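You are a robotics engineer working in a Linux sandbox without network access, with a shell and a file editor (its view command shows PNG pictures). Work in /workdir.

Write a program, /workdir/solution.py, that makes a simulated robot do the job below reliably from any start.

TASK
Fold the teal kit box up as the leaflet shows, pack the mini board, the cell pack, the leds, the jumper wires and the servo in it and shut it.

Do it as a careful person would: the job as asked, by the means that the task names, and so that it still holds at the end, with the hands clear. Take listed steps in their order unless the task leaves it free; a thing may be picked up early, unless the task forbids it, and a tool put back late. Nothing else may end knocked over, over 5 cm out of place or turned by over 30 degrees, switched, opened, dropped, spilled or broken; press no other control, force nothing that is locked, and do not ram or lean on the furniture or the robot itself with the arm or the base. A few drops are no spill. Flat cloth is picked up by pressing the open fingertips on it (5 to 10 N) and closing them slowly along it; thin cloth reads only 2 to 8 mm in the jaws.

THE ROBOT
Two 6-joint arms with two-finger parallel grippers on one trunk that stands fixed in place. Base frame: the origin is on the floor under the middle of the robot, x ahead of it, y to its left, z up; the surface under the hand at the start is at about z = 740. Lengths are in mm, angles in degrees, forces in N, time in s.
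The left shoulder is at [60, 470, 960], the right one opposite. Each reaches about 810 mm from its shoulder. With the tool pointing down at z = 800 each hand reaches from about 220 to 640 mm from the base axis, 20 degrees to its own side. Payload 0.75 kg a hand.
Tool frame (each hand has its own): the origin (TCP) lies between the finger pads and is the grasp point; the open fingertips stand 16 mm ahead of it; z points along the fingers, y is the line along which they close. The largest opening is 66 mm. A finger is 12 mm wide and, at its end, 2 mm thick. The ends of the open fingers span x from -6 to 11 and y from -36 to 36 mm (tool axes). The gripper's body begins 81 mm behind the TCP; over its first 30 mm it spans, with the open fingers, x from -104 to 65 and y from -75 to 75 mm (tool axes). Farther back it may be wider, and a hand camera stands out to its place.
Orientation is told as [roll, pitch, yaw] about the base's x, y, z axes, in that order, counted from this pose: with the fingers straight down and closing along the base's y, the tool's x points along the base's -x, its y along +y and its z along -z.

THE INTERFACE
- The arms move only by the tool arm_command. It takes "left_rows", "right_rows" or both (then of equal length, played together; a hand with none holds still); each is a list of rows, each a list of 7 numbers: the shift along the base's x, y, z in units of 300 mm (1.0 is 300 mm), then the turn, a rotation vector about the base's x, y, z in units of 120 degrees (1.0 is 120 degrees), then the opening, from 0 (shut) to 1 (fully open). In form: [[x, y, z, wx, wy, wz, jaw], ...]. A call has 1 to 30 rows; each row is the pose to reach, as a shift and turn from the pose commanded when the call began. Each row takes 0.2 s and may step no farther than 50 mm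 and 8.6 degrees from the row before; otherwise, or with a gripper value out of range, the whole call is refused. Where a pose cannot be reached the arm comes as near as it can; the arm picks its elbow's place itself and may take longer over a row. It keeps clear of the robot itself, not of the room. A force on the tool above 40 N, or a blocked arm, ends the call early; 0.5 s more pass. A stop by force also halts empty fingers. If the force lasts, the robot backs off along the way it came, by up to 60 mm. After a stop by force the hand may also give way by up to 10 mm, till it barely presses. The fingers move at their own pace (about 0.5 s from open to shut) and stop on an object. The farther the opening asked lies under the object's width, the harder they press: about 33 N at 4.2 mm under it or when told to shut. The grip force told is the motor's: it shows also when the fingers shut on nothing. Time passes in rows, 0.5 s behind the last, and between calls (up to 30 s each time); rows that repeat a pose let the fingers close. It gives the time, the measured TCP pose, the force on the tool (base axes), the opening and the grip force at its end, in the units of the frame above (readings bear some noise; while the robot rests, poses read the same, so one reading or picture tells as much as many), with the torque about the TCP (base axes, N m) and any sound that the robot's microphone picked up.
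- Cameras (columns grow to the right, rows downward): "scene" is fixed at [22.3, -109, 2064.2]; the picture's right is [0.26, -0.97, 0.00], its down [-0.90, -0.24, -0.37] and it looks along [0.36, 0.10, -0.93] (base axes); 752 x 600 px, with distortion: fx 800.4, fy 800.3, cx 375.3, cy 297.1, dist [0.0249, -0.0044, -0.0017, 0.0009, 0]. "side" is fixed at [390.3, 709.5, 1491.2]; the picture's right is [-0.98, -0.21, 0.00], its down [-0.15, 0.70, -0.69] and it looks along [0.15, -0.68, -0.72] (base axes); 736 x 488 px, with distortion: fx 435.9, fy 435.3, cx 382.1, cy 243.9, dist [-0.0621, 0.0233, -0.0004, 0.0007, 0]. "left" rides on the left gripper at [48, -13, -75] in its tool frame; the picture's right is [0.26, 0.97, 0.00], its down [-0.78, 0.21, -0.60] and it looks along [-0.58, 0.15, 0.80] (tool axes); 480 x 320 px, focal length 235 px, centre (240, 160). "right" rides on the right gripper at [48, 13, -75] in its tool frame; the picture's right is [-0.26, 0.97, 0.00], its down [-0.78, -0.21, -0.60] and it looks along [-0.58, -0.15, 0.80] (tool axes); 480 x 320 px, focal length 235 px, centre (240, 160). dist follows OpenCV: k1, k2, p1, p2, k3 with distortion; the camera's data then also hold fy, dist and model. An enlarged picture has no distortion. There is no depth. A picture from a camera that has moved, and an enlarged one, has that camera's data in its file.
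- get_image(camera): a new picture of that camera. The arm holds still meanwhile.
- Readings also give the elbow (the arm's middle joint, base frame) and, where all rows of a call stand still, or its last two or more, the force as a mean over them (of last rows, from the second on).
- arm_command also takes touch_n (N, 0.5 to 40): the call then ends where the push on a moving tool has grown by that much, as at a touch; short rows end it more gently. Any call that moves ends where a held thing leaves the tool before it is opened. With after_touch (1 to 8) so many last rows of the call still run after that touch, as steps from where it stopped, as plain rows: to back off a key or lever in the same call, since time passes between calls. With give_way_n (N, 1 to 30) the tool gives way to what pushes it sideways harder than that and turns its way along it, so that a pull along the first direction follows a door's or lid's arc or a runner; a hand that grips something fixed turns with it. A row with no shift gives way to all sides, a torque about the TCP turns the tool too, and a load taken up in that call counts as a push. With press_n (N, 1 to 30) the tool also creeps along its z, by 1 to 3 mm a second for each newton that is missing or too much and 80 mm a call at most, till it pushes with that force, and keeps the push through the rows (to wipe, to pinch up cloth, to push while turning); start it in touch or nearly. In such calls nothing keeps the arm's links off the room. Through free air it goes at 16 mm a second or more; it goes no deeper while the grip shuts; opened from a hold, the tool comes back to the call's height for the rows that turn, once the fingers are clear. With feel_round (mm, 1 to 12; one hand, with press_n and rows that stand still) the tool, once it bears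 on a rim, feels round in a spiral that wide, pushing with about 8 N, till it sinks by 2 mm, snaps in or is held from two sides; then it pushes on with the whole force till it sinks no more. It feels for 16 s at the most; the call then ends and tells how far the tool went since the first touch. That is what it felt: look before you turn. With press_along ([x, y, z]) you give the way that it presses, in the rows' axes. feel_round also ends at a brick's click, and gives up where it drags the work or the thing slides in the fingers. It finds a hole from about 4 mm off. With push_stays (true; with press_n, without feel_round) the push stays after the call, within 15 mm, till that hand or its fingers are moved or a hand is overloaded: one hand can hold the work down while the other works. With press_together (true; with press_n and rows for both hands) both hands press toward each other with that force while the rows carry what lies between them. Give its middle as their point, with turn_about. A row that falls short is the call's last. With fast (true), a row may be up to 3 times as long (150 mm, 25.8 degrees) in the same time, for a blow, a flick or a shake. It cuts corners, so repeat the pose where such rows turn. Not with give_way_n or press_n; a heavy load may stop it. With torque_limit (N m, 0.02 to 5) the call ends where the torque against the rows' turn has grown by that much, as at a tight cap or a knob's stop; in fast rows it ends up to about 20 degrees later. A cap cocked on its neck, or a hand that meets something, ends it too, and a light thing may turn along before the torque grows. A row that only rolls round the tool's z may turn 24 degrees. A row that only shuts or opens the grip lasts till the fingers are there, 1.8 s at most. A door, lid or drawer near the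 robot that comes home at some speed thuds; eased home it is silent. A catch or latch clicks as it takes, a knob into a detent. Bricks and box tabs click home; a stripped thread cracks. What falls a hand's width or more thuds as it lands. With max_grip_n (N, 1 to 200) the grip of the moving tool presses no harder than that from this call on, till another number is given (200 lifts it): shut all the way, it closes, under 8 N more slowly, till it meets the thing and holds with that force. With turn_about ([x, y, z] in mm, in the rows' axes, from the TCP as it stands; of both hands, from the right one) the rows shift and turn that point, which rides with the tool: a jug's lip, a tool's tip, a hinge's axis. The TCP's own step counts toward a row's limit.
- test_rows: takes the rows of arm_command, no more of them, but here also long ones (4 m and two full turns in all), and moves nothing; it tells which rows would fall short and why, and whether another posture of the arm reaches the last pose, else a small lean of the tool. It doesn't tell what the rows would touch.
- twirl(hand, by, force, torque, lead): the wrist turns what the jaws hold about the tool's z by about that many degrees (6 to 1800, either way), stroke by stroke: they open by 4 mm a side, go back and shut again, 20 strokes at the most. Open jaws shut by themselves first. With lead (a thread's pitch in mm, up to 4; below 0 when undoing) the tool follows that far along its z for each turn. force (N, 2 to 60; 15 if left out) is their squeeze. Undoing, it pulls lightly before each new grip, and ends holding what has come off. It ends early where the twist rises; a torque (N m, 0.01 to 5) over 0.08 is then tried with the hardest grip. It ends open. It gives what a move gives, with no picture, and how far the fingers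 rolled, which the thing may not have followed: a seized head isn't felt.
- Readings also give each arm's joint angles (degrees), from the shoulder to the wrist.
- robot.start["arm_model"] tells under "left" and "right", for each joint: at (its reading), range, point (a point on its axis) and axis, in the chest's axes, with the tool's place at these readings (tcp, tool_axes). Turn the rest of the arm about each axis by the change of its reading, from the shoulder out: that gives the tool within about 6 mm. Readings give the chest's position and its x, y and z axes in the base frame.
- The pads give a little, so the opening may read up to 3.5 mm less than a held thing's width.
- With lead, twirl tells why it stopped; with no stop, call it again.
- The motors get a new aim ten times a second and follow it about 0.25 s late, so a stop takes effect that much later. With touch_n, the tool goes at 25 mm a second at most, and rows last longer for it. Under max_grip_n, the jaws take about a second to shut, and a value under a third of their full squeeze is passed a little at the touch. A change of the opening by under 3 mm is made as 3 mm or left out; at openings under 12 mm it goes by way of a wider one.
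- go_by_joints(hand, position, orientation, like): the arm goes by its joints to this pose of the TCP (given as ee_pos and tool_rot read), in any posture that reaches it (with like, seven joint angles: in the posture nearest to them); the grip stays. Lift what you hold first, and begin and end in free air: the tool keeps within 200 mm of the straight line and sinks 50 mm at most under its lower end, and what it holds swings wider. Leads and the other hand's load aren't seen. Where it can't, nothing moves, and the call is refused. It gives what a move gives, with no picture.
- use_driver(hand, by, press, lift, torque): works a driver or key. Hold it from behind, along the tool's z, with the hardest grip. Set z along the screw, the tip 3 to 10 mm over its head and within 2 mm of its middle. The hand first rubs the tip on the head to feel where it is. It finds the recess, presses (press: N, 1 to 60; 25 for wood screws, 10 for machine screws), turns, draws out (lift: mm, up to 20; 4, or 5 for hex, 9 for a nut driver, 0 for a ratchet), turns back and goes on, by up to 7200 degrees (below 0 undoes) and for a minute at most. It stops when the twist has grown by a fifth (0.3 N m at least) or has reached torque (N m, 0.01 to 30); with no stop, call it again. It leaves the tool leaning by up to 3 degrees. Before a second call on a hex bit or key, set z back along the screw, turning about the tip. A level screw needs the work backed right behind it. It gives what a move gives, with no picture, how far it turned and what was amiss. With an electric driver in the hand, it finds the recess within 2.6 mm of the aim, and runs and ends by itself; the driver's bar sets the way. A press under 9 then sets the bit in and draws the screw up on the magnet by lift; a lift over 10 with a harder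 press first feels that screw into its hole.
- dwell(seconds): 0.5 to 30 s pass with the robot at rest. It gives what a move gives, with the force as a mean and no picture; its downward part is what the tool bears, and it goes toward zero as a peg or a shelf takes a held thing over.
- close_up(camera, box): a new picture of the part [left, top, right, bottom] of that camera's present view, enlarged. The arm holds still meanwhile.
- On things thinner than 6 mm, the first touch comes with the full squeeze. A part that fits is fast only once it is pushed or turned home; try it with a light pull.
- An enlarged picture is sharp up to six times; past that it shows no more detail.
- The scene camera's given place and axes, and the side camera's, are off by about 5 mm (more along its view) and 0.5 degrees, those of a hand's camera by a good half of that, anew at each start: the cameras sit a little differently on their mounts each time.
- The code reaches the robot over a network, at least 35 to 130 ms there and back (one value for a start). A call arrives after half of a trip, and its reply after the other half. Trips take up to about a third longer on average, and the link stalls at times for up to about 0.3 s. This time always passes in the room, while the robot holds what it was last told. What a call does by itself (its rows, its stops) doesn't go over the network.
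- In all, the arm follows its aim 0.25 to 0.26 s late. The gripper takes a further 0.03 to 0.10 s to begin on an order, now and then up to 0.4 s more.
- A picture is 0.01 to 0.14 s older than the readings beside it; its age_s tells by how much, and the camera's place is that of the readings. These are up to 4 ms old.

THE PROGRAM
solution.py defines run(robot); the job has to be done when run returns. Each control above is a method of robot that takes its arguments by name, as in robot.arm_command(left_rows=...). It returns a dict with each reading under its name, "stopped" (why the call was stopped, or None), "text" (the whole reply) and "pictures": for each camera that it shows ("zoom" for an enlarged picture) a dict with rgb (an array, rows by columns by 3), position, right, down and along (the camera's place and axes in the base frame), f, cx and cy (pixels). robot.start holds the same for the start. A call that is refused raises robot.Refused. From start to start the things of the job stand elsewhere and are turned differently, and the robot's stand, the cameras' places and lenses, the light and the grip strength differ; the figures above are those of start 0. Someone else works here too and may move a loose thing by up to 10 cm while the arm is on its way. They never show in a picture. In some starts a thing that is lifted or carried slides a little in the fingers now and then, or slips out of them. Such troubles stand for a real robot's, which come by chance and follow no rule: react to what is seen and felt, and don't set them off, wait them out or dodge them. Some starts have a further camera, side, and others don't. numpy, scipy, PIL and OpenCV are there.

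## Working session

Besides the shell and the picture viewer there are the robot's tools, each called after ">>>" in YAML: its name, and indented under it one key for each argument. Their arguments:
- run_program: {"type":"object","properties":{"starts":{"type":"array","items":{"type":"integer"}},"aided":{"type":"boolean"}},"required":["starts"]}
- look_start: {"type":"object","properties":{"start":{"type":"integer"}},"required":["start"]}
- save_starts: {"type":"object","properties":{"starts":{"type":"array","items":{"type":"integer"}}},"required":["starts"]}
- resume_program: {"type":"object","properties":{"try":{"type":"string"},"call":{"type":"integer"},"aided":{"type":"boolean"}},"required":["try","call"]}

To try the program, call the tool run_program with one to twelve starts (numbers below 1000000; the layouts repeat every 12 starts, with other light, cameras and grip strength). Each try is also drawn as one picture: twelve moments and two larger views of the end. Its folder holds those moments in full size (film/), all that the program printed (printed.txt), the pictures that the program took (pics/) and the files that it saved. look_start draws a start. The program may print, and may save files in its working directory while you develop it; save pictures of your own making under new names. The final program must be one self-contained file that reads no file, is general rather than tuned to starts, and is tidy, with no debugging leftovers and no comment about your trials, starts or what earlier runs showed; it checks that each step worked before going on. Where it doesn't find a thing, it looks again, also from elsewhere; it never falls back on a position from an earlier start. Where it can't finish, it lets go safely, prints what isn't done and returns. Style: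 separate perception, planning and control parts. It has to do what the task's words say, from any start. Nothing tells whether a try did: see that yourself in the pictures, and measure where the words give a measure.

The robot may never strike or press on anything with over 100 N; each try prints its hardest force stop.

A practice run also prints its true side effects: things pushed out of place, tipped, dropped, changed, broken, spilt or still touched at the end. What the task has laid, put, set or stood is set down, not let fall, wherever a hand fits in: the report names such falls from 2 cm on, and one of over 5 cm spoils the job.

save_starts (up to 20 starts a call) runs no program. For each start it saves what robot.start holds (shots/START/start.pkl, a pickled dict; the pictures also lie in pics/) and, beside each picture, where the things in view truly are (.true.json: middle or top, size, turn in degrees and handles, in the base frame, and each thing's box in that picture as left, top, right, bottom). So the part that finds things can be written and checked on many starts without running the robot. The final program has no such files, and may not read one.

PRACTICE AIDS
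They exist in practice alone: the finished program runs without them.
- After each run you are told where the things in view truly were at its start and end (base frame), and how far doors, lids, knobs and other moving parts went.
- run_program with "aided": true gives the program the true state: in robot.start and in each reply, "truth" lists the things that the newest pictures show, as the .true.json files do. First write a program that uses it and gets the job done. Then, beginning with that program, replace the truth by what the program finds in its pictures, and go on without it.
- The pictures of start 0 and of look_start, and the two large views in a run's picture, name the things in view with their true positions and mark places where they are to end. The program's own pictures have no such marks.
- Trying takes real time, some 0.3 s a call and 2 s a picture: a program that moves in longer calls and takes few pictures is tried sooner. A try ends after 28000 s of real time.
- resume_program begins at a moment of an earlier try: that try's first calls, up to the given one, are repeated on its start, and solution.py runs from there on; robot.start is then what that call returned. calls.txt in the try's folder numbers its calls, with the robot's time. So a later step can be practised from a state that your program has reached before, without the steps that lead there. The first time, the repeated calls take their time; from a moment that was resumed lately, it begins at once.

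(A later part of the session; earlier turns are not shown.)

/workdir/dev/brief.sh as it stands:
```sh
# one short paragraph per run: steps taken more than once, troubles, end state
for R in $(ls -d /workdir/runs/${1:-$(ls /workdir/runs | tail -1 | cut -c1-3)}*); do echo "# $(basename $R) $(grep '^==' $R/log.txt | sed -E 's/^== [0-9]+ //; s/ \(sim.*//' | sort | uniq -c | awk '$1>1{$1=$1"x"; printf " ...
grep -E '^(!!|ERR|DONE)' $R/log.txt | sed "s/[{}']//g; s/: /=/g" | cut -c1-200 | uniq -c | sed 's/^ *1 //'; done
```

>>> run_program:
  starts: [144,145,146,147,148,149,150,151,152,153,154,155]
  aided: true

```text
start 144: the program ran to its end; ended at 943 s after 606 calls; force stops 0; side effects: none; picture: runs/052_start144/film.png
truly, at the start (base frame, mm): teal kit box middle [443.0, 68.0, 741.0], turned 9.0 degrees; mini board middle [384.0, -216.0, 748.0], turned -107.0 degrees; teal kit box inside top [443.0, 70.0, 743.0], turned 9.0 degrees; cell pack middle [647.0, -316.0, 748.0], turned -90.0 degrees; leds middle [450.0, -325.0, 748.0], turned -126.0 degrees; jumper wires middle [676.0, -205.0, 748.0], turned 17.0 degrees; servo middle [485.0, -204.0, 749.0], turned 90.0 degrees; teal kit box left side middle [324.0, 50.0, 741.0], turned to 0.0 degrees (shut 90.0, open 0.0); teal kit box left front ear middle [340.0, -56.0, 741.0], turned to -0.0 degrees (shut 90.0, open 0.0); teal kit box left back ear middle [308.0, 156.0, 741.0], turned to 0.0 degrees (shut 90.0, open 0.0); teal kit box front wall middle [460.0, -41.0, 741.0], turned to -0.0 degrees (shut 90.0, open 0.0); teal kit box back wall middle [426.0, 178.0, 741.0], turned to -0.0 degrees (shut 90.0, open 0.0); teal kit box wall top middle [465.0, -73.0, 741.0], turned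 to -0.0 degrees (shut 90.0, open 0.0); teal kit box inner wall middle [470.0, -105.0, 741.0], turned to -0.0 degrees (shut 90.0, open 0.0); teal kit box right side middle [562.0, 86.0, 741.0], turned to -0.0 degrees (shut 90.0, open 0.0); teal kit box right front ear middle [579.0, -20.0, 741.0], turned to -0.0 degrees (shut 90.0, open 0.0)
truly, at the end (base frame, mm): teal kit box middle [409.0, -121.0, 741.0], turned 1.0 degrees; mini board middle [370.0, -88.0, 751.0], turned 90.0 degrees; teal kit box inside top [409.0, -119.0, 743.0], turned 1.0 degrees; cell pack middle [456.0, -147.0, 751.0], turned -90.0 degrees; leds middle [409.0, -155.0, 751.0], turned -89.0 degrees; jumper wires middle [423.0, -88.0, 751.0], turned 91.0 degrees; servo middle [367.0, -158.0, 752.0], turned 91.0 degrees; green keycap middle [395.0, 542.0, 746.0], turned -88.0 degrees; purple keycap middle [395.0, 492.0, 746.0], turned -92.0 degrees; white keycap middle [447.0, 542.0, 746.0], turned -96.0 degrees; orange keycap middle [395.0, 442.0, 746.0], turned -87.0 degrees; blue keycap middle [447.0, 492.0, 746.0], turned -94.0 degrees; red keycap middle [447.0, 442.0, 746.0], turned -90.0 degrees; pink keycap middle [499.0, 542.0, 746.0], turned -89.0 degrees; keypad case middle [495.0, 662.0, 757.0], turned -90.0 degrees; yellow keycap middle [499.0, 492.0, 746.0], turned -83.0 degrees
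truly, parts that move: teal kit box left side turns from 90 (shut) to 0 (open) degrees: 0 at the start, 0 to 161.8 on the way, 89.7 at the end; teal kit box left front ear turns from 90 (shut) to 0 (open) degrees: -0 at the start, -78.4 to 166 on the way, 89.6 at the end; teal kit box left back ear turns from 90 (shut) to 0 (open) degrees: 0 at the start, -78.8 to 166.9 on the way, 89.5 at the end; teal kit box front wall turns from 90 (shut) to 0 (open) degrees: -0 at the start, -0.1 to 90.4 on the way, 89.5 at the end; teal kit box back wall turns from 90 (shut) to 0 (open) degrees: -0 at the start, -0.1 to 90.4 on the way, 87.9 at the end; teal kit box wall top turns from 90 (shut) to 0 (open) degrees: -0 at the start, -0.1 to 98.3 on the way, 90.7 at the end; teal kit box inner wall turns from 90 (shut) to 0 (open) degrees: -0 at the start, -1 to 109.6 on the way, 88.6 at the end; teal kit box right side turns from 90 (shut) to 0 (open) degrees: -0 at the start, -0 to 161.8 on the way, 89.3 at the end

start 145: the program ran to its end; ended at 886 s after 575 calls; force stops 0; side effects: none; picture: runs/052_start145/film.png
truly, at the start (base frame, mm): teal kit box middle [393.0, 57.0, 741.0], turned 0.0 degrees; mini board middle [374.0, -249.0, 748.0], turned 89.0 degrees; teal kit box inside top [393.0, 58.0, 743.0], turned 0.0 degrees; cell pack middle [541.0, -192.0, 748.0], turned -86.0 degrees; leds middle [306.0, -263.0, 748.0], turned -120.0 degrees; jumper wires middle [489.0, -269.0, 748.0], turned -23.0 degrees; servo middle [565.0, -290.0, 749.0], turned 101.0 degrees; teal kit box left side middle [272.0, 58.0, 741.0], turned to 0.0 degrees (shut 90.0, open 0.0); teal kit box left front ear middle [271.0, -50.0, 741.0], turned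 to -0.0 degrees (shut 90.0, open 0.0); teal kit box inner wall middle [391.0, -118.0, 741.0], turned to -0.0 degrees (shut 90.0, open 0.0); teal kit box left back ear middle [273.0, 165.0, 741.0], turned to 0.0 degrees (shut 90.0, open 0.0); teal kit box front wall middle [392.0, -54.0, 741.0], turned to -0.0 degrees (shut 90.0, open 0.0); teal kit box wall top middle [392.0, -87.0, 741.0], turned to -0.0 degrees (shut 90.0, open 0.0); teal kit box back wall middle [394.0, 167.0, 741.0], turned to -0.0 degrees (shut 90.0, open 0.0); teal kit box right side middle [513.0, 56.0, 741.0], turned to -0.0 degrees (shut 90.0, open 0.0); teal kit box right front ear middle [512.0, -52.0, 741.0], turned to -0.0 degrees (shut 90.0, open 0.0)
truly, at the end (base frame, mm): teal kit box middle [422.0, -168.0, 741.0], turned -3.0 degrees; mini board middle [386.0, -126.0, 751.0], turned 88.0 degrees; teal kit box inside top [422.0, -166.0, 743.0], turned -3.0 degrees; cell pack middle [474.0, -121.0, 751.0], turned -92.0 degrees; leds middle [422.0, -189.0, 751.0], turned -88.0 degrees; jumper wires middle [438.0, -124.0, 751.0], turned -93.0 degrees; servo middle [378.0, -186.0, 752.0], turned 89.0 degrees; green keycap middle [295.0, 542.0, 746.0], turned -88.0 degrees; white keycap middle [347.0, 542.0, 746.0], turned -96.0 degrees; purple keycap middle [295.0, 492.0, 746.0], turned -92.0 degrees; blue keycap middle [347.0, 492.0, 746.0], turned -94.0 degrees; pink keycap middle [399.0, 542.0, 746.0], turned -89.0 degrees; orange keycap middle [295.0, 442.0, 746.0], turned -87.0 degrees; yellow keycap middle [399.0, 492.0, 746.0], turned -83.0 degrees; red keycap middle [347.0, 442.0, 746.0], turned -90.0 degrees; keypad case middle [395.0, 662.0, 757.0], turned -90.0 degrees
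truly, parts that move: teal kit box left side turns from 90 (shut) to 0 (open) degrees: 0 at the start, 0 to 161.8 on the way, 89.6 at the end; teal kit box left front ear turns from 90 (shut) to 0 (open) degrees: -0 at the start, -78.8 to 166.3 on the way, 89.6 at the end; teal kit box inner wall turns from 90 (shut) to 0 (open) degrees: -0 at the start, -0 to 109.5 on the way, 96 at the end; teal kit box left back ear turns from 90 (shut) to 0 (open) degrees: 0 at the start, -78.8 to 166.4 on the way, 86.6 at the end; teal kit box front wall turns from 90 (shut) to 0 (open) degrees: -0 at the start, -0.1 to 90.6 on the way, 89.6 at the end; teal kit box wall top turns from 90 (shut) to 0 (open) degrees: -0 at the start, -0.1 to 97.5 on the way, 83.2 at the end; teal kit box back wall turns from 90 (shut) to 0 (open) degrees: -0 at the start, -0.1 to 90.5 on the way, 63.1 at the end; teal kit box right side turns from 90 (shut) to 0 (open) degrees: -0 at the start, -0 to 161.8 on the way, 89.6 at the end

start 146: the program ran to its end; ended at 930 s after 558 calls; force stops 1, the hardest at 40 N; side effects: none; picture: runs/052_start146/film.png
truly, at the start (base frame, mm): teal kit box middle [349.0, 37.0, 741.0], turned -27.0 degrees; mini board middle [294.0, -330.0, 748.0], turned -123.0 degrees; teal kit box inside top [349.0, 39.0, 743.0], turned -27.0 degrees; cell pack middle [311.0, -251.0, 748.0], turned 6.0 degrees; leds middle [389.0, -262.0, 748.0], turned -54.0 degrees; jumper wires middle [439.0, -334.0, 748.0], turned 14.0 degrees; servo middle [602.0, -218.0, 749.0], turned -34.0 degrees; teal kit box front wall middle [299.0, -62.0, 741.0], turned to -0.0 degrees (shut 90.0, open 0.0); teal kit box left side middle [241.0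, 91.0, 741.0], turned to 0.0 degrees (shut 90.0, open 0.0); teal kit box left front ear middle [193.0, -5.0, 741.0], turned to -0.0 degrees (shut 90.0, open 0.0); teal kit box wall top middle [284.0, -91.0, 741.0], turned to -0.0 degrees (shut 90.0, open 0.0); teal kit box inner wall middle [270.0, -119.0, 741.0], turned to -0.0 degrees (shut 90.0, open 0.0); teal kit box back wall middle [398.0, 136.0, 741.0], turned to -0.0 degrees (shut 90.0, open 0.0); teal kit box left back ear middle [289.0, 187.0, 741.0], turned to 0.0 degrees (shut 90.0, open 0.0); teal kit box right side middle [456.0, -17.0, 741.0], turned to -0.0 degrees (shut 90.0, open 0.0); teal kit box right front ear middle [408.0, -113.0, 741.0], turned to -0.0 degrees (shut 90.0, open 0.0)
truly, at the end (base frame, mm): teal kit box middle [403.0, -123.0, 741.0], turned 0.0 degrees; mini board middle [364.0, -96.0, 751.0], turned -90.0 degrees; teal kit box inside top [403.0, -122.0, 743.0], turned 0.0 degrees; cell pack middle [449.0, -155.0, 751.0], turned -91.0 degrees; leds middle [404.0, -162.0, 751.0], turned 89.0 degrees; jumper wires middle [415.0, -90.0, 751.0], turned 90.0 degrees; servo middle [359.0, -161.0, 752.0], turned -90.0 degrees; blue keycap middle [347.0, 492.0, 746.0], turned -94.0 degrees; pink keycap middle [399.0, 542.0, 746.0], turned -89.0 degrees; yellow keycap middle [399.0, 492.0, 746.0], turned -83.0 degrees; keypad case middle [395.0, 662.0, 757.0], turned -90.0 degrees; orange keycap middle [295.0, 442.0, 746.0], turned -87.0 degrees; red keycap middle [347.0, 442.0, 746.0], turned -90.0 degrees; brass knob middle [465.0, 522.0, 748.0], turned -90.0 degrees; brass knob middle [465.0, 462.0, 748.0], turned -90.0 degrees; teal kit box wall top middle [402.0, -202.0,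 800.0], turned to 89.2 degrees (shut 90.0, open 0.0)
truly, parts that move: teal kit box front wall turns from 90 (shut) to 0 (open) degrees: -0 at the start, -0 to 90.4 on the way, 89.6 at the end; teal kit box left side turns from 90 (shut) to 0 (open) degrees: 0 at the start, 0 to 159.7 on the way, 89.2 at the end; teal kit box left front ear turns from 90 (shut) to 0 (open) degrees: -0 at the start, -75.7 to 166.9 on the way, 89.6 at the end; teal kit box wall top turns from 90 (shut) to 0 (open) degrees: -0 at the start, -0.1 to 98 on the way, 89.2 at the end; teal kit box inner wall turns from 90 (shut) to 0 (open) degrees: -0 at the start, -1 to 108.7 on the way, 91.1 at the end; teal kit box back wall turns from 90 (shut) to 0 (open) degrees: -0 at the start, -0.1 to 90.4 on the way, 87.9 at the end; teal kit box left back ear turns from 90 (shut) to 0 (open) degrees: 0 at the start, -76 to 164.3 on the way, 89.6 at the end; teal kit box right side turns from 90 (shut) to 0 (open) degrees: -0 at the start, -0 to 161.3 on the way, 89.6 at the end

start 147: the program ran to its end; ended at 866 s after 561 calls; force stops 0; side effects: none; picture: runs/052_start147/film.png
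truly, at the start (base frame, mm): teal kit box middle [418.0, -10.0, 741.0], turned 15.0 degrees; mini board middle [305.0, -261.0, 748.0], turned -114.0 degrees; teal kit box inside top [418.0, -9.0, 743.0], turned 15.0 degrees; cell pack middle [378.0, -361.0, 748.0], turned 47.0 degrees; leds middle [527.0, -285.0, 748.0], turned 68.0 degrees; jumper wires middle [276.0, -380.0, 748.0], turned -96.0 degrees; servo middle [467.0, -368.0, 749.0], turned 82.0 degrees; teal kit box left side middle [301.0, -40.0, 741.0], turned to 0.0 degrees (shut 90.0, open 0.0); teal kit box left back ear middle [275.0, 64.0, 741.0], turned to 0.0 degrees (shut 90.0, open 0.0); teal kit box left front ear middle [329.0, -145.0, 741.0], turned to -0.0 degrees (shut 90.0, open 0.0); teal kit box back wall middle [390.0, 97.0, 741.0], turned to -0.0 degrees (shut 90.0, open 0.0); teal kit box front wall middle [446.0, -117.0, 741.0], turned to -0.0 degrees (shut 90.0, open 0.0); teal kit box left lid wing middle [257.0, 175.0, 741.0], turned to 0.0 degrees (shut 90.0, open 0.0); teal kit box wall top middle [454.0, -149.0, 741.0], turned to -0.0 degrees (shut 90.0, open 0.0); teal kit box lid middle [364.0, 199.0, 741.0], turned to 0.0 degrees (shut 90.0, open 0.0); teal kit box inner wall middle [462.0, -180.0, 741.0], turned to -0.0 degrees (shut 90.0, open 0.0)
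truly, at the end (base frame, mm): teal kit box middle [394.0, -121.0, 741.0], turned -1.0 degrees; mini board middle [354.0, -85.0, 751.0], turned 89.0 degrees; teal kit box inside top [394.0, -119.0, 743.0], turned -1.0 degrees; cell pack middle [441.0, -149.0, 751.0], turned 89.0 degrees; leds middle [395.0, -154.0, 751.0], turned 89.0 degrees; jumper wires middle [405.0, -92.0, 751.0], turned -91.0 degrees; servo middle [348.0, -157.0, 752.0], turned 89.0 degrees; keypad case middle [395.0, 562.0, 757.0], turned -90.0 degrees; green keycap middle [295.0, 442.0, 746.0], turned -88.0 degrees; white keycap middle [347.0, 442.0, 746.0], turned -96.0 degrees; pink keycap middle [399.0, 442.0, 746.0], turned -89.0 degrees; purple keycap middle [295.0, 392.0, 746.0], turned -92.0 degrees; blue keycap middle [347.0, 392.0, 746.0], turned -94.0 degrees; yellow keycap middle [399.0, 392.0, 746.0], turned -83.0 degrees; brass knob middle [465.0, 422.0, 748.0], turned -90.0 degrees; orange keycap middle [295.0, 342.0, 746.0], turned -87.0 degrees
truly, parts that move: teal kit box left side turns from 90 (shut) to 0 (open) degrees: 0 at the start, 0 to 161.8 on the way, 89.2 at the end; teal kit box left back ear turns from 90 (shut) to 0 (open) degrees: 0 at the start, -78.8 to 165.5 on the way, 89.5 at the end; teal kit box left front ear turns from 90 (shut) to 0 (open) degrees: -0 at the start, -78.9 to 166.3 on the way, 89.6 at the end; teal kit box back wall turns from 90 (shut) to 0 (open) degrees: -0 at the start, -0.1 to 90.4 on the way, 87.9 at the end; teal kit box front wall turns from 90 (shut) to 0 (open) degrees: -0 at the start, -0 to 90.5 on the way, 89.5 at the end; teal kit box left lid wing turns from 90 (shut) to 0 (open) degrees: 0 at the start, 0 to 172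 on the way, 88.3 at the end; teal kit box wall top turns from 90 (shut) to 0 (open) degrees: -0 at the start, -0.3 to 98 on the way, 89.2 at the end; teal kit box lid turns from 90 (shut) to 0 (open) degrees: 0 at the start, -0.1 to 94.3 on the way, 94.3 at the end

start 148: the program ran to its end; ended at 976 s after 637 calls; force stops 1, the hardest at 40 N; side effects: none; picture: runs/052_start148/film.png
truly, at the start (base frame, mm): teal kit box middle [438.0, 108.0, 741.0], turned 13.0 degrees; mini board middle [393.0, -211.0, 748.0], turned -26.0 degrees; teal kit box inside top [437.0, 110.0, 743.0], turned 13.0 degrees; cell pack middle [513.0, -192.0, 748.0], turned -170.0 degrees; leds middle [639.0, -224.0, 748.0], turned 82.0 degrees; jumper wires middle [629.0, -72.0, 748.0], turned -138.0 degrees; servo middle [306.0, -224.0, 749.0], turned -157.0 degrees; teal kit box left side middle [320.0, 81.0, 741.0], turned to 0.0 degrees (shut 90.0, open 0.0); teal kit box left front ear middle [346.0, -24.0, 741.0], turned to -0.0 degrees (shut 90.0, open 0.0); teal kit box left back ear middle [296.0, 185.0, 741.0], turned to 0.0 degrees (shut 90.0, open 0.0); teal kit box front wall middle [463.0, 1.0, 741.0], turned to -0.0 degrees (shut 90.0, open 0.0); teal kit box back wall middle [412.0, 216.0, 741.0], turned to -0.0 degrees (shut 90.0, open 0.0); teal kit box inner wall middle [478.0, -62.0, 741.0], turned to -0.0 degrees (shut 90.0, open 0.0); teal kit box wall top middle [471.0, -31.0, 741.0], turned to -0.0 degrees (shut 90.0, open 0.0); teal kit box left lid wing middle [281.0, 297.0, 741.0], turned to 0.0 degrees (shut 90.0, open 0.0); teal kit box lid middle [388.0, 319.0, 741.0], turned to 0.0 degrees (shut 90.0, open 0.0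)
truly, at the end (base frame, mm): teal kit box middle [411.0, -116.0, 741.0], turned 1.0 degrees; mini board middle [371.0, -84.0, 751.0], turned -89.0 degrees; teal kit box inside top [411.0, -114.0, 743.0], turned 1.0 degrees; cell pack middle [460.0, -143.0, 751.0], turned -88.0 degrees; leds middle [414.0, -150.0, 751.0], turned 92.0 degrees; jumper wires middle [422.0, -80.0, 751.0], turned 91.0 degrees; servo middle [367.0, -151.0, 752.0], turned 90.0 degrees; purple keycap middle [345.0, 542.0, 746.0], turned -92.0 degrees; green keycap middle [345.0, 592.0, 746.0], turned -88.0 degrees; orange keycap middle [345.0, 492.0, 746.0], turned -87.0 degrees; blue keycap middle [397.0, 542.0, 746.0], turned -94.0 degrees; white keycap middle [397.0, 592.0, 746.0], turned -96.0 degrees; red keycap middle [397.0, 492.0, 746.0], turned -90.0 degrees; yellow keycap middle [449.0, 542.0, 746.0], turned -83.0 degrees; pink keycap middle [449.0, 592.0, 746.0], turned -89.0 degrees; keypad case middle [445.0, 712.0, 757.0], turned -90.0 degrees
truly, parts that move: teal kit box left side turns from 90 (shut) to 0 (open) degrees: 0 at the start, 0 to 160.6 on the way, 89.7 at the end; teal kit box left front ear turns from 90 (shut) to 0 (open) degrees: -0 at the start, -75.2 to 166.7 on the way, 89.6 at the end; teal kit box left back ear turns from 90 (shut) to 0 (open) degrees: 0 at the start, -75.1 to 168 on the way, 89.5 at the end; teal kit box front wall turns from 90 (shut) to 0 (open) degrees: -0 at the start, -0 to 90.5 on the way, 89.5 at the end; teal kit box back wall turns from 90 (shut) to 0 (open) degrees: -0 at the start, -0.1 to 90.4 on the way, 87.9 at the end; teal kit box inner wall turns from 90 (shut) to 0 (open) degrees: -0 at the start, -0 to 110.5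 on the way, 88.2 at the end; teal kit box wall top turns from 90 (shut) to 0 (open) degrees: -0 at the start, -0.1 to 98.2 on the way, 91.1 at the end; teal kit box left lid wing turns from 90 (shut) to 0 (open) degrees: 0 at the start, 0 to 172 on the way, 88.3 at the end

start 149: the program ran to its end; ended at 886 s after 581 calls; force stops 0; side effects: none; picture: runs/052_start149/film.png
truly, at the start (base frame, mm): teal kit box middle [484.0, 54.0, 741.0], turned -9.0 degrees; mini board middle [351.0, -266.0, 748.0], turned 45.0 degrees; teal kit box inside top [485.0, 56.0, 743.0], turned -9.0 degrees; cell pack middle [464.0, -201.0, 748.0], turned 157.0 degrees; leds middle [620.0, -281.0, 748.0], turned 96.0 degrees; jumper wires middle [469.0, -364.0, 748.0], turned 36.0 degrees; servo middle [512.0, -283.0, 749.0], turned -125.0 degrees; teal kit box left side middle [365.0, 73.0, 741.0], turned to 0.0 degrees (shut 90.0, open 0.0); teal kit box left front ear middle [349.0, -34.0, 741.0], turned to -0.0 degrees (shut 90.0, open 0.0); teal kit box left back ear middle [381.0, 179.0, 741.0], turned to 0.0 degrees (shut 90.0, open 0.0); teal kit box front wall middle [468.0, -55.0, 741.0], turned to -0.0 degrees (shut 90.0, open 0.0); teal kit box back wall middle [501.0, 164.0, 741.0], turned to -0.0 degrees (shut 90.0, open 0.0); teal kit box wall top middle [463.0, -87.0, 741.0], turned to -0.0 degrees (shut 90.0, open 0.0); teal kit box inner wall middle [458.0, -119.0, 741.0], turned to -0.0 degrees (shut 90.0, open 0.0); teal kit box left lid wing middle [409.0, 288.0, 741.0], turned to 0.0 degrees (shut 90.0, open 0.0); teal kit box right side middle [604.0, 36.0, 741.0], turned to -0.0 degrees (shut 90.0, open 0.0)
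truly, at the end (base frame, mm): teal kit box middle [401.0, -125.0, 741.0], turned 0.0 degrees; mini board middle [363.0, -91.0, 751.0], turned 91.0 degrees; teal kit box inside top [401.0, -123.0, 743.0], turned 0.0 degrees; cell pack middle [449.0, -145.0, 751.0], turned -87.0 degrees; leds middle [405.0, -160.0, 751.0], turned 91.0 degrees; jumper wires middle [413.0, -92.0, 751.0], turned 91.0 degrees; servo middle [357.0, -165.0, 752.0], turned -91.0 degrees; green keycap middle [345.0, 492.0, 746.0], turned -88.0 degrees; white keycap middle [397.0, 493.0, 746.0], turned -96.0 degrees; purple keycap middle [345.0, 442.0, 746.0], turned -92.0 degrees; blue keycap middle [397.0, 443.0, 746.0], turned -94.0 degrees; keypad case middle [445.0, 613.0, 757.0], turned -90.0 degrees; pink keycap middle [449.0, 492.0, 746.0], turned -89.0 degrees; orange keycap middle [345.0, 393.0, 746.0], turned -87.0 degrees; red keycap middle [397.0, 393.0, 746.0], turned -90.0 degrees; yellow keycap middle [449.0, 443.0, 746.0], turned -83.0 degrees
truly, parts that move: teal kit box left side turns from 90 (shut) to 0 (open) degrees: 0 at the start, 0 to 161.8 on the way, 89.7 at the end; teal kit box left front ear turns from 90 (shut) to 0 (open) degrees: -0 at the start, -78.8 to 166.5 on the way, 89.6 at the end; teal kit box left back ear turns from 90 (shut) to 0 (open) degrees: 0 at the start, -78.8 to 166 on the way, 89.7 at the end; teal kit box front wall turns from 90 (shut) to 0 (open) degrees: -0 at the start, -0 to 90.5 on the way, 89.5 at the end; teal kit box back wall turns from 90 (shut) to 0 (open) degrees: -0 at the start, -0.1 to 90.4 on the way, 88 at the end; teal kit box wall top turns from 90 (shut) to 0 (open) degrees: -0 at the start, -0.1 to 98.2 on the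 way, 87.7 at the end; teal kit box inner wall turns from 90 (shut) to 0 (open) degrees: -0 at the start, -0 to 108.6 on the way, 91.6 at the end; teal kit box left lid wing turns from 90 (shut) to 0 (open) degrees: 0 at the start, 0 to 172 on the way, 88.5 at the end

start 150: the program ran to its end; ended at 889 s after 546 calls; force stops 0; side effects: none; picture: runs/052_start150/film.png
truly, at the start (base frame, mm): teal kit box middle [460.0, 51.0, 741.0], turned -7.0 degrees; mini board middle [296.0, -380.0, 748.0], turned -113.0 degrees; teal kit box inside top [460.0, 53.0, 743.0], turned -7.0 degrees; cell pack middle [621.0, -248.0, 748.0], turned -58.0 degrees; leds middle [452.0, -369.0, 748.0], turned 60.0 degrees; jumper wires middle [614.0, -358.0, 748.0], turned -109.0 degrees; servo middle [320.0, -274.0, 749.0], turned 125.0 degrees; teal kit box left front ear middle [328.0, -42.0, 741.0], turned to -0.0 degrees (shut 90.0, open 0.0); teal kit box left side middle [340.0, 65.0, 741.0], turned to 0.0 degrees (shut 90.0, open 0.0); teal kit box front wall middle [447.0, -59.0, 741.0], turned to -0.0 degrees (shut 90.0, open 0.0); teal kit box wall top middle [443.0, -91.0, 741.0], turned to -0.0 degrees (shut 90.0, open 0.0); teal kit box left back ear middle [353.0, 172.0, 741.0], turned to 0.0 degrees (shut 90.0, open 0.0); teal kit box inner wall middle [440.0, -123.0, 741.0], turned to -0.0 degrees (shut 90.0, open 0.0); teal kit box back wall middle [473.0, 161.0, 741.0], turned to -0.0 degrees (shut 90.0, open 0.0); teal kit box right front ear middle [567.0, -70.0, 741.0], turned to -0.0 degrees (shut 90.0, open 0.0); teal kit box right side middle [580.0, 37.0, 741.0], turned to -0.0 degrees (shut 90.0, open 0.0)
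truly, at the end (base frame, mm): teal kit box middle [401.0, -124.0, 741.0], turned -2.0 degrees; mini board middle [363.0, -93.0, 751.0], turned -91.0 degrees; teal kit box inside top [401.0, -123.0, 743.0], turned -2.0 degrees; cell pack middle [445.0, -156.0, 751.0], turned -91.0 degrees; leds middle [399.0, -161.0, 751.0], turned 88.0 degrees; jumper wires middle [414.0, -89.0, 751.0], turned -92.0 degrees; servo middle [354.0, -159.0, 752.0], turned 88.0 degrees; green keycap middle [345.0, 492.0, 746.0], turned -88.0 degrees; white keycap middle [397.0, 493.0, 746.0], turned -96.0 degrees; purple keycap middle [345.0, 442.0, 746.0], turned -92.0 degrees; keypad case middle [445.0, 613.0, 757.0], turned -90.0 degrees; blue keycap middle [397.0, 443.0, 746.0], turned -94.0 degrees; pink keycap middle [449.0, 492.0, 746.0], turned -89.0 degrees; orange keycap middle [345.0, 393.0, 746.0], turned -87.0 degrees; yellow keycap middle [449.0, 443.0, 746.0], turned -83.0 degrees; red keycap middle [397.0, 393.0, 746.0], turned -90.0 degrees
truly, parts that move: teal kit box left front ear turns from 90 (shut) to 0 (open) degrees: -0 at the start, -78.8 to 167.8 on the way, 89.6 at the end; teal kit box left side turns from 90 (shut) to 0 (open) degrees: 0 at the start, 0 to 161.7 on the way, 89.6 at the end; teal kit box front wall turns from 90 (shut) to 0 (open) degrees: -0 at the start, -0.1 to 90.4 on the way, 89.5 at the end; teal kit box wall top turns from 90 (shut) to 0 (open) degrees: -0 at the start, -0.2 to 98.2 on the way, 93.5 at the end; teal kit box left back ear turns from 90 (shut) to 0 (open) degrees: 0 at the start, -78.8 to 166 on the way, 89.5 at the end; teal kit box inner wall turns from 90 (shut) to 0 (open) degrees: -0 at the start, -0.9 to 110.6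 on the way, 85.8 at the end; teal kit box back wall turns from 90 (shut) to 0 (open) degrees: -0 at the start, -0.2 to 90.4 on the way, 88.3 at the end; teal kit box right front ear turns from 90 (shut) to 0 (open) degrees: -0 at the start, -78.9 to 167.7 on the way, 89.6 at the end

start 151: the program ran to its end; ended at 915 s after 582 calls; force stops 0; side effects: none; picture: runs/052_start151/film.png
truly, at the start (base frame, mm): teal kit box middle [408.0, 71.0, 741.0], turned -17.0 degrees; mini board middle [266.0, -293.0, 748.0], turned -140.0 degrees; teal kit box inside top [409.0, 73.0, 743.0], turned -17.0 degrees; cell pack middle [355.0, -231.0, 748.0], turned -18.0 degrees; leds middle [535.0, -279.0, 748.0], turned 28.0 degrees; jumper wires middle [507.0, -176.0, 748.0], turned 33.0 degrees; servo middle [459.0, -353.0, 749.0], turned 84.0 degrees; teal kit box left front ear middle [262.0, 2.0, 741.0], turned to -0.0 degrees (shut 90.0, open 0.0); teal kit box left side middle [293.0, 106.0, 741.0], turned to 0.0 degrees (shut 90.0, open 0.0); teal kit box front wall middle [376.0, -35.0, 741.0], turned to -0.0 degrees (shut 90.0, open 0.0); teal kit box wall top middle [367.0, -66.0, 741.0], turned to -0.0 degrees (shut 90.0, open 0.0); teal kit box inner wall middle [358.0, -97.0, 741.0], turned to -0.0 degrees (shut 90.0, open 0.0); teal kit box left back ear middle [323.0, 209.0, 741.0], turned to 0.0 degrees (shut 90.0, open 0.0); teal kit box back wall middle [440.0, 177.0, 741.0], turned to -0.0 degrees (shut 90.0, open 0.0); teal kit box right front ear middle [493.0, -66.0, 741.0], turned to -0.0 degrees (shut 90.0, open 0.0); teal kit box right side middle [524.0, 37.0, 741.0], turned to -0.0 degrees (shut 90.0, open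 0.0)
truly, at the end (base frame, mm): teal kit box middle [396.0, -126.0, 741.0], turned 0.0 degrees; mini board middle [353.0, -93.0, 751.0], turned -91.0 degrees; teal kit box inside top [396.0, -124.0, 743.0], turned 0.0 degrees; cell pack middle [444.0, -155.0, 751.0], turned 91.0 degrees; leds middle [399.0, -162.0, 751.0], turned 91.0 degrees; jumper wires middle [404.0, -95.0, 751.0], turned 90.0 degrees; servo middle [350.0, -164.0, 752.0], turned 90.0 degrees; green keycap middle [295.0, 542.0, 746.0], turned -88.0 degrees; purple keycap middle [295.0, 492.0, 746.0], turned -92.0 degrees; white keycap middle [347.0, 543.0, 746.0], turned -96.0 degrees; blue keycap middle [347.0, 493.0, 746.0], turned -94.0 degrees; orange keycap middle [295.0, 443.0, 746.0], turned -87.0 degrees; pink keycap middle [399.0, 542.0, 746.0], turned -89.0 degrees; red keycap middle [347.0, 443.0, 746.0], turned -90.0 degrees; yellow keycap middle [399.0, 493.0, 746.0], turned -83.0 degrees; keypad case middle [395.0, 663.0, 757.0], turned -90.0 degrees
truly, parts that move: teal kit box left front ear turns from 90 (shut) to 0 (open) degrees: -0 at the start, -77.1 to 167.6 on the way, 89.6 at the end; teal kit box left side turns from 90 (shut) to 0 (open) degrees: 0 at the start, 0 to 161.7 on the way, 89.7 at the end; teal kit box front wall turns from 90 (shut) to 0 (open) degrees: -0 at the start, -0 to 90.5 on the way, 89.5 at the end; teal kit box wall top turns from 90 (shut) to 0 (open) degrees: -0 at the start, -0.2 to 98.3 on the way, 88.5 at the end; teal kit box inner wall turns from 90 (shut) to 0 (open) degrees: -0 at the start, -0.8 to 110.4 on the way, 90.8 at the end; teal kit box left back ear turns from 90 (shut) to 0 (open) degrees: 0 at the start, -78.8 to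 165.8 on the way, 89.5 at the end; teal kit box back wall turns from 90 (shut) to 0 (open) degrees: -0 at the start, -0.1 to 90.4 on the way, 88.1 at the end; teal kit box right front ear turns from 90 (shut) to 0 (open) degrees: -0 at the start, -78.9 to 165.9 on the way, 89.6 at the end

start 152: the program ran to its end; ended at 910 s after 579 calls; force stops 0; side effects: none; picture: runs/052_start152/film.png
truly, at the start (base frame, mm): teal kit box middle [399.0, 109.0, 741.0], turned -5.0 degrees; mini board middle [374.0, -278.0, 748.0], turned 172.0 degrees; teal kit box inside top [399.0, 111.0, 743.0], turned -5.0 degrees; cell pack middle [507.0, -140.0, 748.0], turned 19.0 degrees; leds middle [584.0, -275.0, 748.0], turned -5.0 degrees; jumper wires middle [325.0, -191.0, 748.0], turned -91.0 degrees; servo middle [650.0, -153.0, 749.0], turned -31.0 degrees; teal kit box inner wall middle [384.0, -65.0, 741.0], turned to -0.0 degrees (shut 90.0, open 0.0); teal kit box left side middle [278.0, 119.0, 741.0], turned to 0.0 degrees (shut 90.0, open 0.0); teal kit box left front ear middle [269.0, 12.0, 741.0], turned to -0.0 degrees (shut 90.0, open 0.0); teal kit box wall top middle [386.0, -34.0, 741.0], turned to -0.0 degrees (shut 90.0, open 0.0); teal kit box front wall middle [389.0, -1.0, 741.0], turned to -0.0 degrees (shut 90.0, open 0.0); teal kit box left back ear middle [288.0, 226.0, 741.0], turned to 0.0 degrees (shut 90.0, open 0.0); teal kit box right front ear middle [510.0, -8.0, 741.0], turned to -0.0 degrees (shut 90.0, open 0.0); teal kit box back wall middle [408.0, 219.0, 741.0], turned to -0.0 degrees (shut 90.0, open 0.0); teal kit box right side middle [519.0, 99.0, 741.0], turned to -0.0 degrees (shut 90.0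, open 0.0)
truly, at the end (base frame, mm): teal kit box middle [402.0, -126.0, 741.0], turned -1.0 degrees; mini board middle [365.0, -95.0, 751.0], turned 89.0 degrees; teal kit box inside top [402.0, -124.0, 743.0], turned -1.0 degrees; cell pack middle [446.0, -161.0, 751.0], turned 89.0 degrees; leds middle [404.0, -160.0, 751.0], turned -91.0 degrees; jumper wires middle [415.0, -97.0, 751.0], turned -91.0 degrees; servo middle [357.0, -163.0, 752.0], turned -91.0 degrees; purple keycap middle [345.0, 542.0, 746.0], turned -92.0 degrees; green keycap middle [345.0, 592.0, 746.0], turned -88.0 degrees; orange keycap middle [345.0, 492.0, 746.0], turned -87.0 degrees; blue keycap middle [397.0, 542.0, 746.0], turned -94.0 degrees; white keycap middle [397.0, 592.0, 746.0], turned -96.0 degrees; red keycap middle [397.0, 492.0, 746.0], turned -90.0 degrees; yellow keycap middle [449.0, 542.0, 746.0], turned -83.0 degrees; pink keycap middle [449.0, 592.0, 746.0], turned -89.0 degrees; brass knob middle [515.0, 572.0, 748.0], turned -90.0 degrees
truly, parts that move: teal kit box inner wall turns from 90 (shut) to 0 (open) degrees: -0 at the start, -1 to 108.8 on the way, 90.3 at the end; teal kit box left side turns from 90 (shut) to 0 (open) degrees: 0 at the start, 0 to 161.5 on the way, 89.6 at the end; teal kit box left front ear turns from 90 (shut) to 0 (open) degrees: -0 at the start, -77.4 to 165.1 on the way, 89.6 at the end; teal kit box wall top turns from 90 (shut) to 0 (open) degrees: -0 at the start, -0.1 to 98.3 on the way, 89.9 at the end; teal kit box front wall turns from 90 (shut) to 0 (open) degrees: -0 at the start, -0 to 90.5 on the way, 89.6 at the end; teal kit box left back ear turns from 90 (shut) to 0 (open) degrees: 0 at the start, -78.4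 to 166 on the way, 89.6 at the end; teal kit box right front ear turns from 90 (shut) to 0 (open) degrees: -0 at the start, -78 to 166.9 on the way, 89.6 at the end; teal kit box back wall turns from 90 (shut) to 0 (open) degrees: -0 at the start, -0.1 to 90.4 on the way, 87.9 at the end

start 153: the program ran to its end; ended at 958 s after 609 calls; force stops 1, the hardest at 40 N; side effects: none; picture: runs/052_start153/film.png
truly, at the start (base frame, mm): teal kit box middle [397.0, 6.0, 741.0], turned 20.0 degrees; mini board middle [438.0, -372.0, 748.0], turned -51.0 degrees; teal kit box inside top [396.0, 8.0, 743.0], turned 20.0 degrees; cell pack middle [437.0, -277.0, 748.0], turned -85.0 degrees; leds middle [303.0, -343.0, 748.0], turned 69.0 degrees; jumper wires middle [544.0, -239.0, 748.0], turned -45.0 degrees; servo middle [314.0, -211.0, 749.0], turned -50.0 degrees; teal kit box left side middle [283.0, -35.0, 741.0], turned to 0.0 degrees (shut 90.0, open 0.0); teal kit box left back ear middle [247.0, 66.0, 741.0], turned to 0.0 degrees (shut 90.0, open 0.0); teal kit box back wall middle [359.0, 110.0, 741.0], turned to -0.0 degrees (shut 90.0, open 0.0); teal kit box left front ear middle [320.0, -136.0, 741.0], turned to -0.0 degrees (shut 90.0, open 0.0); teal kit box left lid wing middle [219.0, 175.0, 741.0], turned to 0.0 degrees (shut 90.0, open 0.0); teal kit box front wall middle [434.0, -98.0, 741.0], turned to -0.0 degrees (shut 90.0, open 0.0); teal kit box inner wall middle [456.0, -159.0, 741.0], turned to -0.0 degrees (shut 90.0, open 0.0); teal kit box lid middle [323.0, 209.0, 741.0], turned to -0.0 degrees (shut 90.0, open 0.0); teal kit box wall top middle [445.0, -129.0, 741.0], turned to -0.0 degrees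 (shut 90.0, open 0.0)
truly, at the end (base frame, mm): teal kit box middle [412.0, -125.0, 741.0], turned 1.0 degrees; mini board middle [374.0, -93.0, 751.0], turned -89.0 degrees; teal kit box inside top [412.0, -123.0, 743.0], turned 1.0 degrees; cell pack middle [459.0, -154.0, 751.0], turned -89.0 degrees; leds middle [419.0, -162.0, 751.0], turned 93.0 degrees; jumper wires middle [425.0, -93.0, 751.0], turned -89.0 degrees; servo middle [370.0, -163.0, 752.0], turned -89.0 degrees; green keycap middle [345.0, 492.0, 746.0], turned -88.0 degrees; white keycap middle [397.0, 493.0, 746.0], turned -96.0 degrees; purple keycap middle [345.0, 442.0, 746.0], turned -92.0 degrees; keypad case middle [445.0, 613.0, 757.0], turned -90.0 degrees; blue keycap middle [397.0, 443.0, 746.0], turned -94.0 degrees; pink keycap middle [449.0, 492.0, 746.0], turned -89.0 degrees; orange keycap middle [345.0, 393.0, 746.0], turned -87.0 degrees; yellow keycap middle [449.0, 443.0, 746.0], turned -83.0 degrees; red keycap middle [397.0, 393.0, 746.0], turned -90.0 degrees
truly, parts that move: teal kit box left side turns from 90 (shut) to 0 (open) degrees: 0 at the start, 0 to 160.8 on the way, 89.8 at the end; teal kit box left back ear turns from 90 (shut) to 0 (open) degrees: 0 at the start, -76.1 to 166.8 on the way, 89.5 at the end; teal kit box back wall turns from 90 (shut) to 0 (open) degrees: -0 at the start, -0.1 to 90.4 on the way, 87.9 at the end; teal kit box left front ear turns from 90 (shut) to 0 (open) degrees: -0 at the start, -75.7 to 166.2 on the way, 89.6 at the end; teal kit box left lid wing turns from 90 (shut) to 0 (open) degrees: 0 at the start, 0 to 172 on the way, 88.9 at the end; teal kit box front wall turns from 90 (shut) to 0 (open) degrees: -0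 at the start, -0 to 90.5 on the way, 89.5 at the end; teal kit box inner wall turns from 90 (shut) to 0 (open) degrees: -0 at the start, -0 to 110.4 on the way, 87 at the end; teal kit box lid turns from 90 (shut) to 0 (open) degrees: -0 at the start, -0.6 to 94.5 on the way, 94.5 at the end

start 154: the program ran to its end; ended at 924 s after 589 calls; force stops 0; side effects: none; picture: runs/052_start154/film.png
truly, at the start (base frame, mm): teal kit box middle [412.0, 95.0, 741.0], turned -18.0 degrees; mini board middle [283.0, -230.0, 748.0], turned 164.0 degrees; teal kit box inside top [413.0, 96.0, 743.0], turned -18.0 degrees; cell pack middle [422.0, -317.0, 748.0], turned 13.0 degrees; leds middle [617.0, -209.0, 748.0], turned -172.0 degrees; jumper wires middle [460.0, -176.0, 748.0], turned -87.0 degrees; servo middle [513.0, -286.0, 749.0], turned 89.0 degrees; teal kit box left front ear middle [264.0, 30.0, 741.0], turned to -0.0 degrees (shut 90.0, open 0.0); teal kit box left side middle [297.0, 132.0, 741.0], turned to 0.0 degrees (shut 90.0, open 0.0); teal kit box front wall middle [378.0, -11.0, 741.0], turned to -0.0 degrees (shut 90.0, open 0.0); teal kit box wall top middle [368.0, -41.0, 741.0], turned to -0.0 degrees (shut 90.0, open 0.0); teal kit box inner wall middle [358.0, -72.0, 741.0], turned to -0.0 degrees (shut 90.0, open 0.0); teal kit box left back ear middle [331.0, 235.0, 741.0], turned to 0.0 degrees (shut 90.0, open 0.0); teal kit box back wall middle [446.0, 200.0, 741.0], turned to -0.0 degrees (shut 90.0, open 0.0); teal kit box right front ear middle [493.0, -45.0, 741.0], turned to -0.0 degrees (shut 90.0, open 0.0); teal kit box right side middle [527.0, 57.0, 741.0], turned to -0.0 degrees (shut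 90.0, open 0.0)
truly, at the end (base frame, mm): teal kit box middle [410.0, -123.0, 741.0], turned 0.0 degrees; mini board middle [369.0, -90.0, 751.0], turned -90.0 degrees; teal kit box inside top [410.0, -122.0, 743.0], turned 0.0 degrees; cell pack middle [458.0, -153.0, 751.0], turned 90.0 degrees; leds middle [413.0, -159.0, 751.0], turned -91.0 degrees; jumper wires middle [417.0, -90.0, 751.0], turned 90.0 degrees; servo middle [363.0, -159.0, 752.0], turned 89.0 degrees; green keycap middle [295.0, 542.0, 746.0], turned -88.0 degrees; white keycap middle [347.0, 543.0, 746.0], turned -96.0 degrees; purple keycap middle [295.0, 492.0, 746.0], turned -92.0 degrees; blue keycap middle [347.0, 493.0, 746.0], turned -94.0 degrees; pink keycap middle [399.0, 542.0, 746.0], turned -89.0 degrees; yellow keycap middle [399.0, 493.0, 746.0], turned -83.0 degrees; orange keycap middle [295.0, 443.0, 746.0], turned -87.0 degrees; red keycap middle [347.0, 443.0, 746.0], turned -90.0 degrees; keypad case middle [395.0, 663.0, 757.0], turned -90.0 degrees
truly, parts that move: teal kit box left front ear turns from 90 (shut) to 0 (open) degrees: -0 at the start, -78.7 to 168.6 on the way, 89.6 at the end; teal kit box left side turns from 90 (shut) to 0 (open) degrees: 0 at the start, 0 to 161.8 on the way, 89.6 at the end; teal kit box front wall turns from 90 (shut) to 0 (open) degrees: -0 at the start, -0.1 to 90.5 on the way, 89.5 at the end; teal kit box wall top turns from 90 (shut) to 0 (open) degrees: -0 at the start, -0.1 to 98.2 on the way, 89.1 at the end; teal kit box inner wall turns from 90 (shut) to 0 (open) degrees: -0 at the start, -0.9 to 107.5 on the way, 90.7 at the end; teal kit box left back ear turns from 90 (shut) to 0 (open) degrees: 0 at the start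, -78.8 to 169.7 on the way, 89.6 at the end; teal kit box back wall turns from 90 (shut) to 0 (open) degrees: -0 at the start, -0.1 to 90.4 on the way, 87.9 at the end; teal kit box right front ear turns from 90 (shut) to 0 (open) degrees: -0 at the start, -77 to 167.4 on the way, 89.6 at the end

start 155: the program ran to its end; ended at 999 s after 643 calls; force stops 0; side effects: none; picture: runs/052_start155/film.png
truly, at the start (base frame, mm): teal kit box middle [472.0, 147.0, 741.0], turned -18.0 degrees; mini board middle [519.0, -233.0, 748.0], turned 2.0 degrees; teal kit box inside top [473.0, 148.0, 743.0], turned -18.0 degrees; cell pack middle [499.0, -135.0, 748.0], turned 92.0 degrees; leds middle [392.0, -205.0, 748.0], turned 14.0 degrees; jumper wires middle [671.0, -125.0, 748.0], turned 53.0 degrees; servo middle [617.0, -213.0, 749.0], turned 166.0 degrees; teal kit box left front ear middle [324.0, 83.0, 741.0], turned to -0.0 degrees (shut 90.0, open 0.0); teal kit box left side middle [358.0, 185.0, 741.0], turned to 0.0 degrees (shut 90.0, open 0.0); teal kit box front wall middle [437.0, 42.0, 741.0], turned to -0.0 degrees (shut 90.0, open 0.0); teal kit box wall top middle [427.0, 11.0, 741.0], turned to -0.0 degrees (shut 90.0, open 0.0); teal kit box inner wall middle [417.0, -19.0, 741.0], turned to -0.0 degrees (shut 90.0, open 0.0); teal kit box left back ear middle [392.0, 287.0, 741.0], turned to 0.0 degrees (shut 90.0, open 0.0); teal kit box back wall middle [508.0, 252.0, 741.0], turned to -0.0 degrees (shut 90.0, open 0.0); teal kit box right front ear middle [553.0, 7.0, 741.0], turned to -0.0 degrees (shut 90.0, open 0.0); teal kit box right side middle [587.0, 109.0, 741.0], turned to -0.0 degrees (shut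 90.0, open 0.0)
truly, at the end (base frame, mm): teal kit box middle [396.0, -128.0, 741.0], turned 0.0 degrees; mini board middle [355.0, -92.0, 751.0], turned 91.0 degrees; teal kit box inside top [396.0, -126.0, 743.0], turned 0.0 degrees; cell pack middle [440.0, -155.0, 751.0], turned -90.0 degrees; leds middle [402.0, -161.0, 751.0], turned 85.0 degrees; jumper wires middle [406.0, -94.0, 751.0], turned 90.0 degrees; servo middle [351.0, -161.0, 752.0], turned 90.0 degrees; purple keycap middle [395.0, 542.0, 746.0], turned -92.0 degrees; green keycap middle [395.0, 592.0, 746.0], turned -88.0 degrees; orange keycap middle [395.0, 492.0, 746.0], turned -87.0 degrees; blue keycap middle [447.0, 542.0, 746.0], turned -94.0 degrees; white keycap middle [447.0, 592.0, 746.0], turned -96.0 degrees; red keycap middle [447.0, 492.0, 746.0], turned -90.0 degrees; yellow keycap middle [499.0, 542.0, 746.0], turned -83.0 degrees; pink keycap middle [499.0, 592.0, 746.0], turned -89.0 degrees; keypad case middle [495.0, 712.0, 757.0], turned -90.0 degrees
truly, parts that move: teal kit box left front ear turns from 90 (shut) to 0 (open) degrees: -0 at the start, -78.5 to 170.4 on the way, 89.6 at the end; teal kit box left side turns from 90 (shut) to 0 (open) degrees: 0 at the start, 0 to 161.5 on the way, 89.7 at the end; teal kit box front wall turns from 90 (shut) to 0 (open) degrees: -0 at the start, -0 to 90.5 on the way, 89.5 at the end; teal kit box wall top turns from 90 (shut) to 0 (open) degrees: -0 at the start, -0.1 to 98.4 on the way, 93.3 at the end; teal kit box inner wall turns from 90 (shut) to 0 (open) degrees: -0 at the start, -1 to 109.7 on the way, 86.2 at the end; teal kit box left back ear turns from 90 (shut) to 0 (open) degrees: 0 at the start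, -78.5 to 165.8 on the way, 89.5 at the end; teal kit box back wall turns from 90 (shut) to 0 (open) degrees: -0 at the start, -0.1 to 90.4 on the way, 88.2 at the end; teal kit box right front ear turns from 90 (shut) to 0 (open) degrees: -0 at the start, -78.7 to 166.3 on the way, 89.6 at the end
```

```bash
cd /workdir && sh dev/brief.sh 052
```

```text
# 052_start144 2x fold the far wall; 2x pack the cell pack; 
!! scene sees servo [-89.7   8. ] 15 [44. 36. 18.]
!! scene sees jumper wires [ 0.9 -2.9] 1 [70. 30. 16.]
DONE 606 sim 943 real 646 NW=90, nfe=90, nbe=90, FW=90, BW=88, WT=91, IW=89, FAR=89, ffe=90, TK=85, LID=94, nwg=89, fbe=90, fwg=89
# 052_start145 
ERR Trouble(the box does not look as it should) look:430 < look:50 < take:99 < take:74 < work:85 < go:93
# 052_start146 
DONE 558 sim 930 real 625 FW=90, NW=89, nfe=90, WT=89, IW=91, BW=88, nbe=90, FAR=90, ffe=90, nwg=89, LID=94, fbe=90, fwg=89, TK=84
# 052_start147 
DONE 561 sim 866 real 613 NW=89, nbe=90, nfe=90, BW=88, FW=90, nwg=88, WT=89, LID=94, IW=90, fbe=90, fwg=89, FAR=89, TK=85, ffe=90
# 052_start148 2x pack the leds; 
!! scene sees servo [-19.4  67. ] 1 [44. 36. 18.]
DONE 637 sim 976 real 656 NW=90, nfe=90, nbe=90, FW=90, BW=88, IW=88, WT=91, nwg=88, LID=94, TK=85, fbe=90, FAR=89, fwg=89, ffe=90
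# 052_start149 
DONE 581 sim 886 real 602 NW=90, nfe=90, nbe=90, FW=90, BW=88, WT=88, IW=92, nwg=88, FAR=89, LID=94, fbe=92, fwg=89, ffe=90, TK=85
# 052_start150 2x pack the cell pack; 
DONE 546 sim 889 real 587 nfe=90, NW=90, FW=90, WT=94, nbe=90, IW=86, BW=88, ffe=90, FAR=90, LID=94, nwg=88, fbe=90, fwg=89, TK=86
# 052_start151 2x put the jumper wires aside; 
DONE 582 sim 914 real 617 nfe=90, NW=90, FW=90, WT=88, IW=91, nbe=90, BW=88, ffe=90, FAR=89, LID=94, nwg=89, fbe=90, fwg=89, TK=85
# 052_start152 2x pack the servo; 
DONE 579 sim 910 real 627 IW=90, NW=90, nfe=90, WT=90, FW=90, nbe=90, ffe=90, BW=88, FAR=89, TK=84, LID=94, nwg=88, fbe=90, fwg=89
# 052_start153 2x fold the near wall; 2x pack the servo; 
DONE 609 sim 957 real 643 NW=90, nbe=90, BW=88, nfe=90, nwg=89, FW=90, IW=87, LID=94, WT=93, fbe=90, FAR=90, fwg=89, ffe=90, TK=85
# 052_start154 
DONE 589 sim 924 real 621 nfe=90, NW=90, FW=90, WT=89, IW=91, nbe=90, BW=88, ffe=90, FAR=89, LID=94, nwg=89, fbe=90, fwg=89, TK=85
# 052_start155 2x pack the jumper wires; 2x pack the leds; 
DONE 643 sim 999 real 670 nfe=90, NW=90, FW=90, WT=93, IW=86, nbe=90, BW=88, ffe=90, FAR=89, nwg=88, LID=94, fbe=90, fwg=88, TK=85
```

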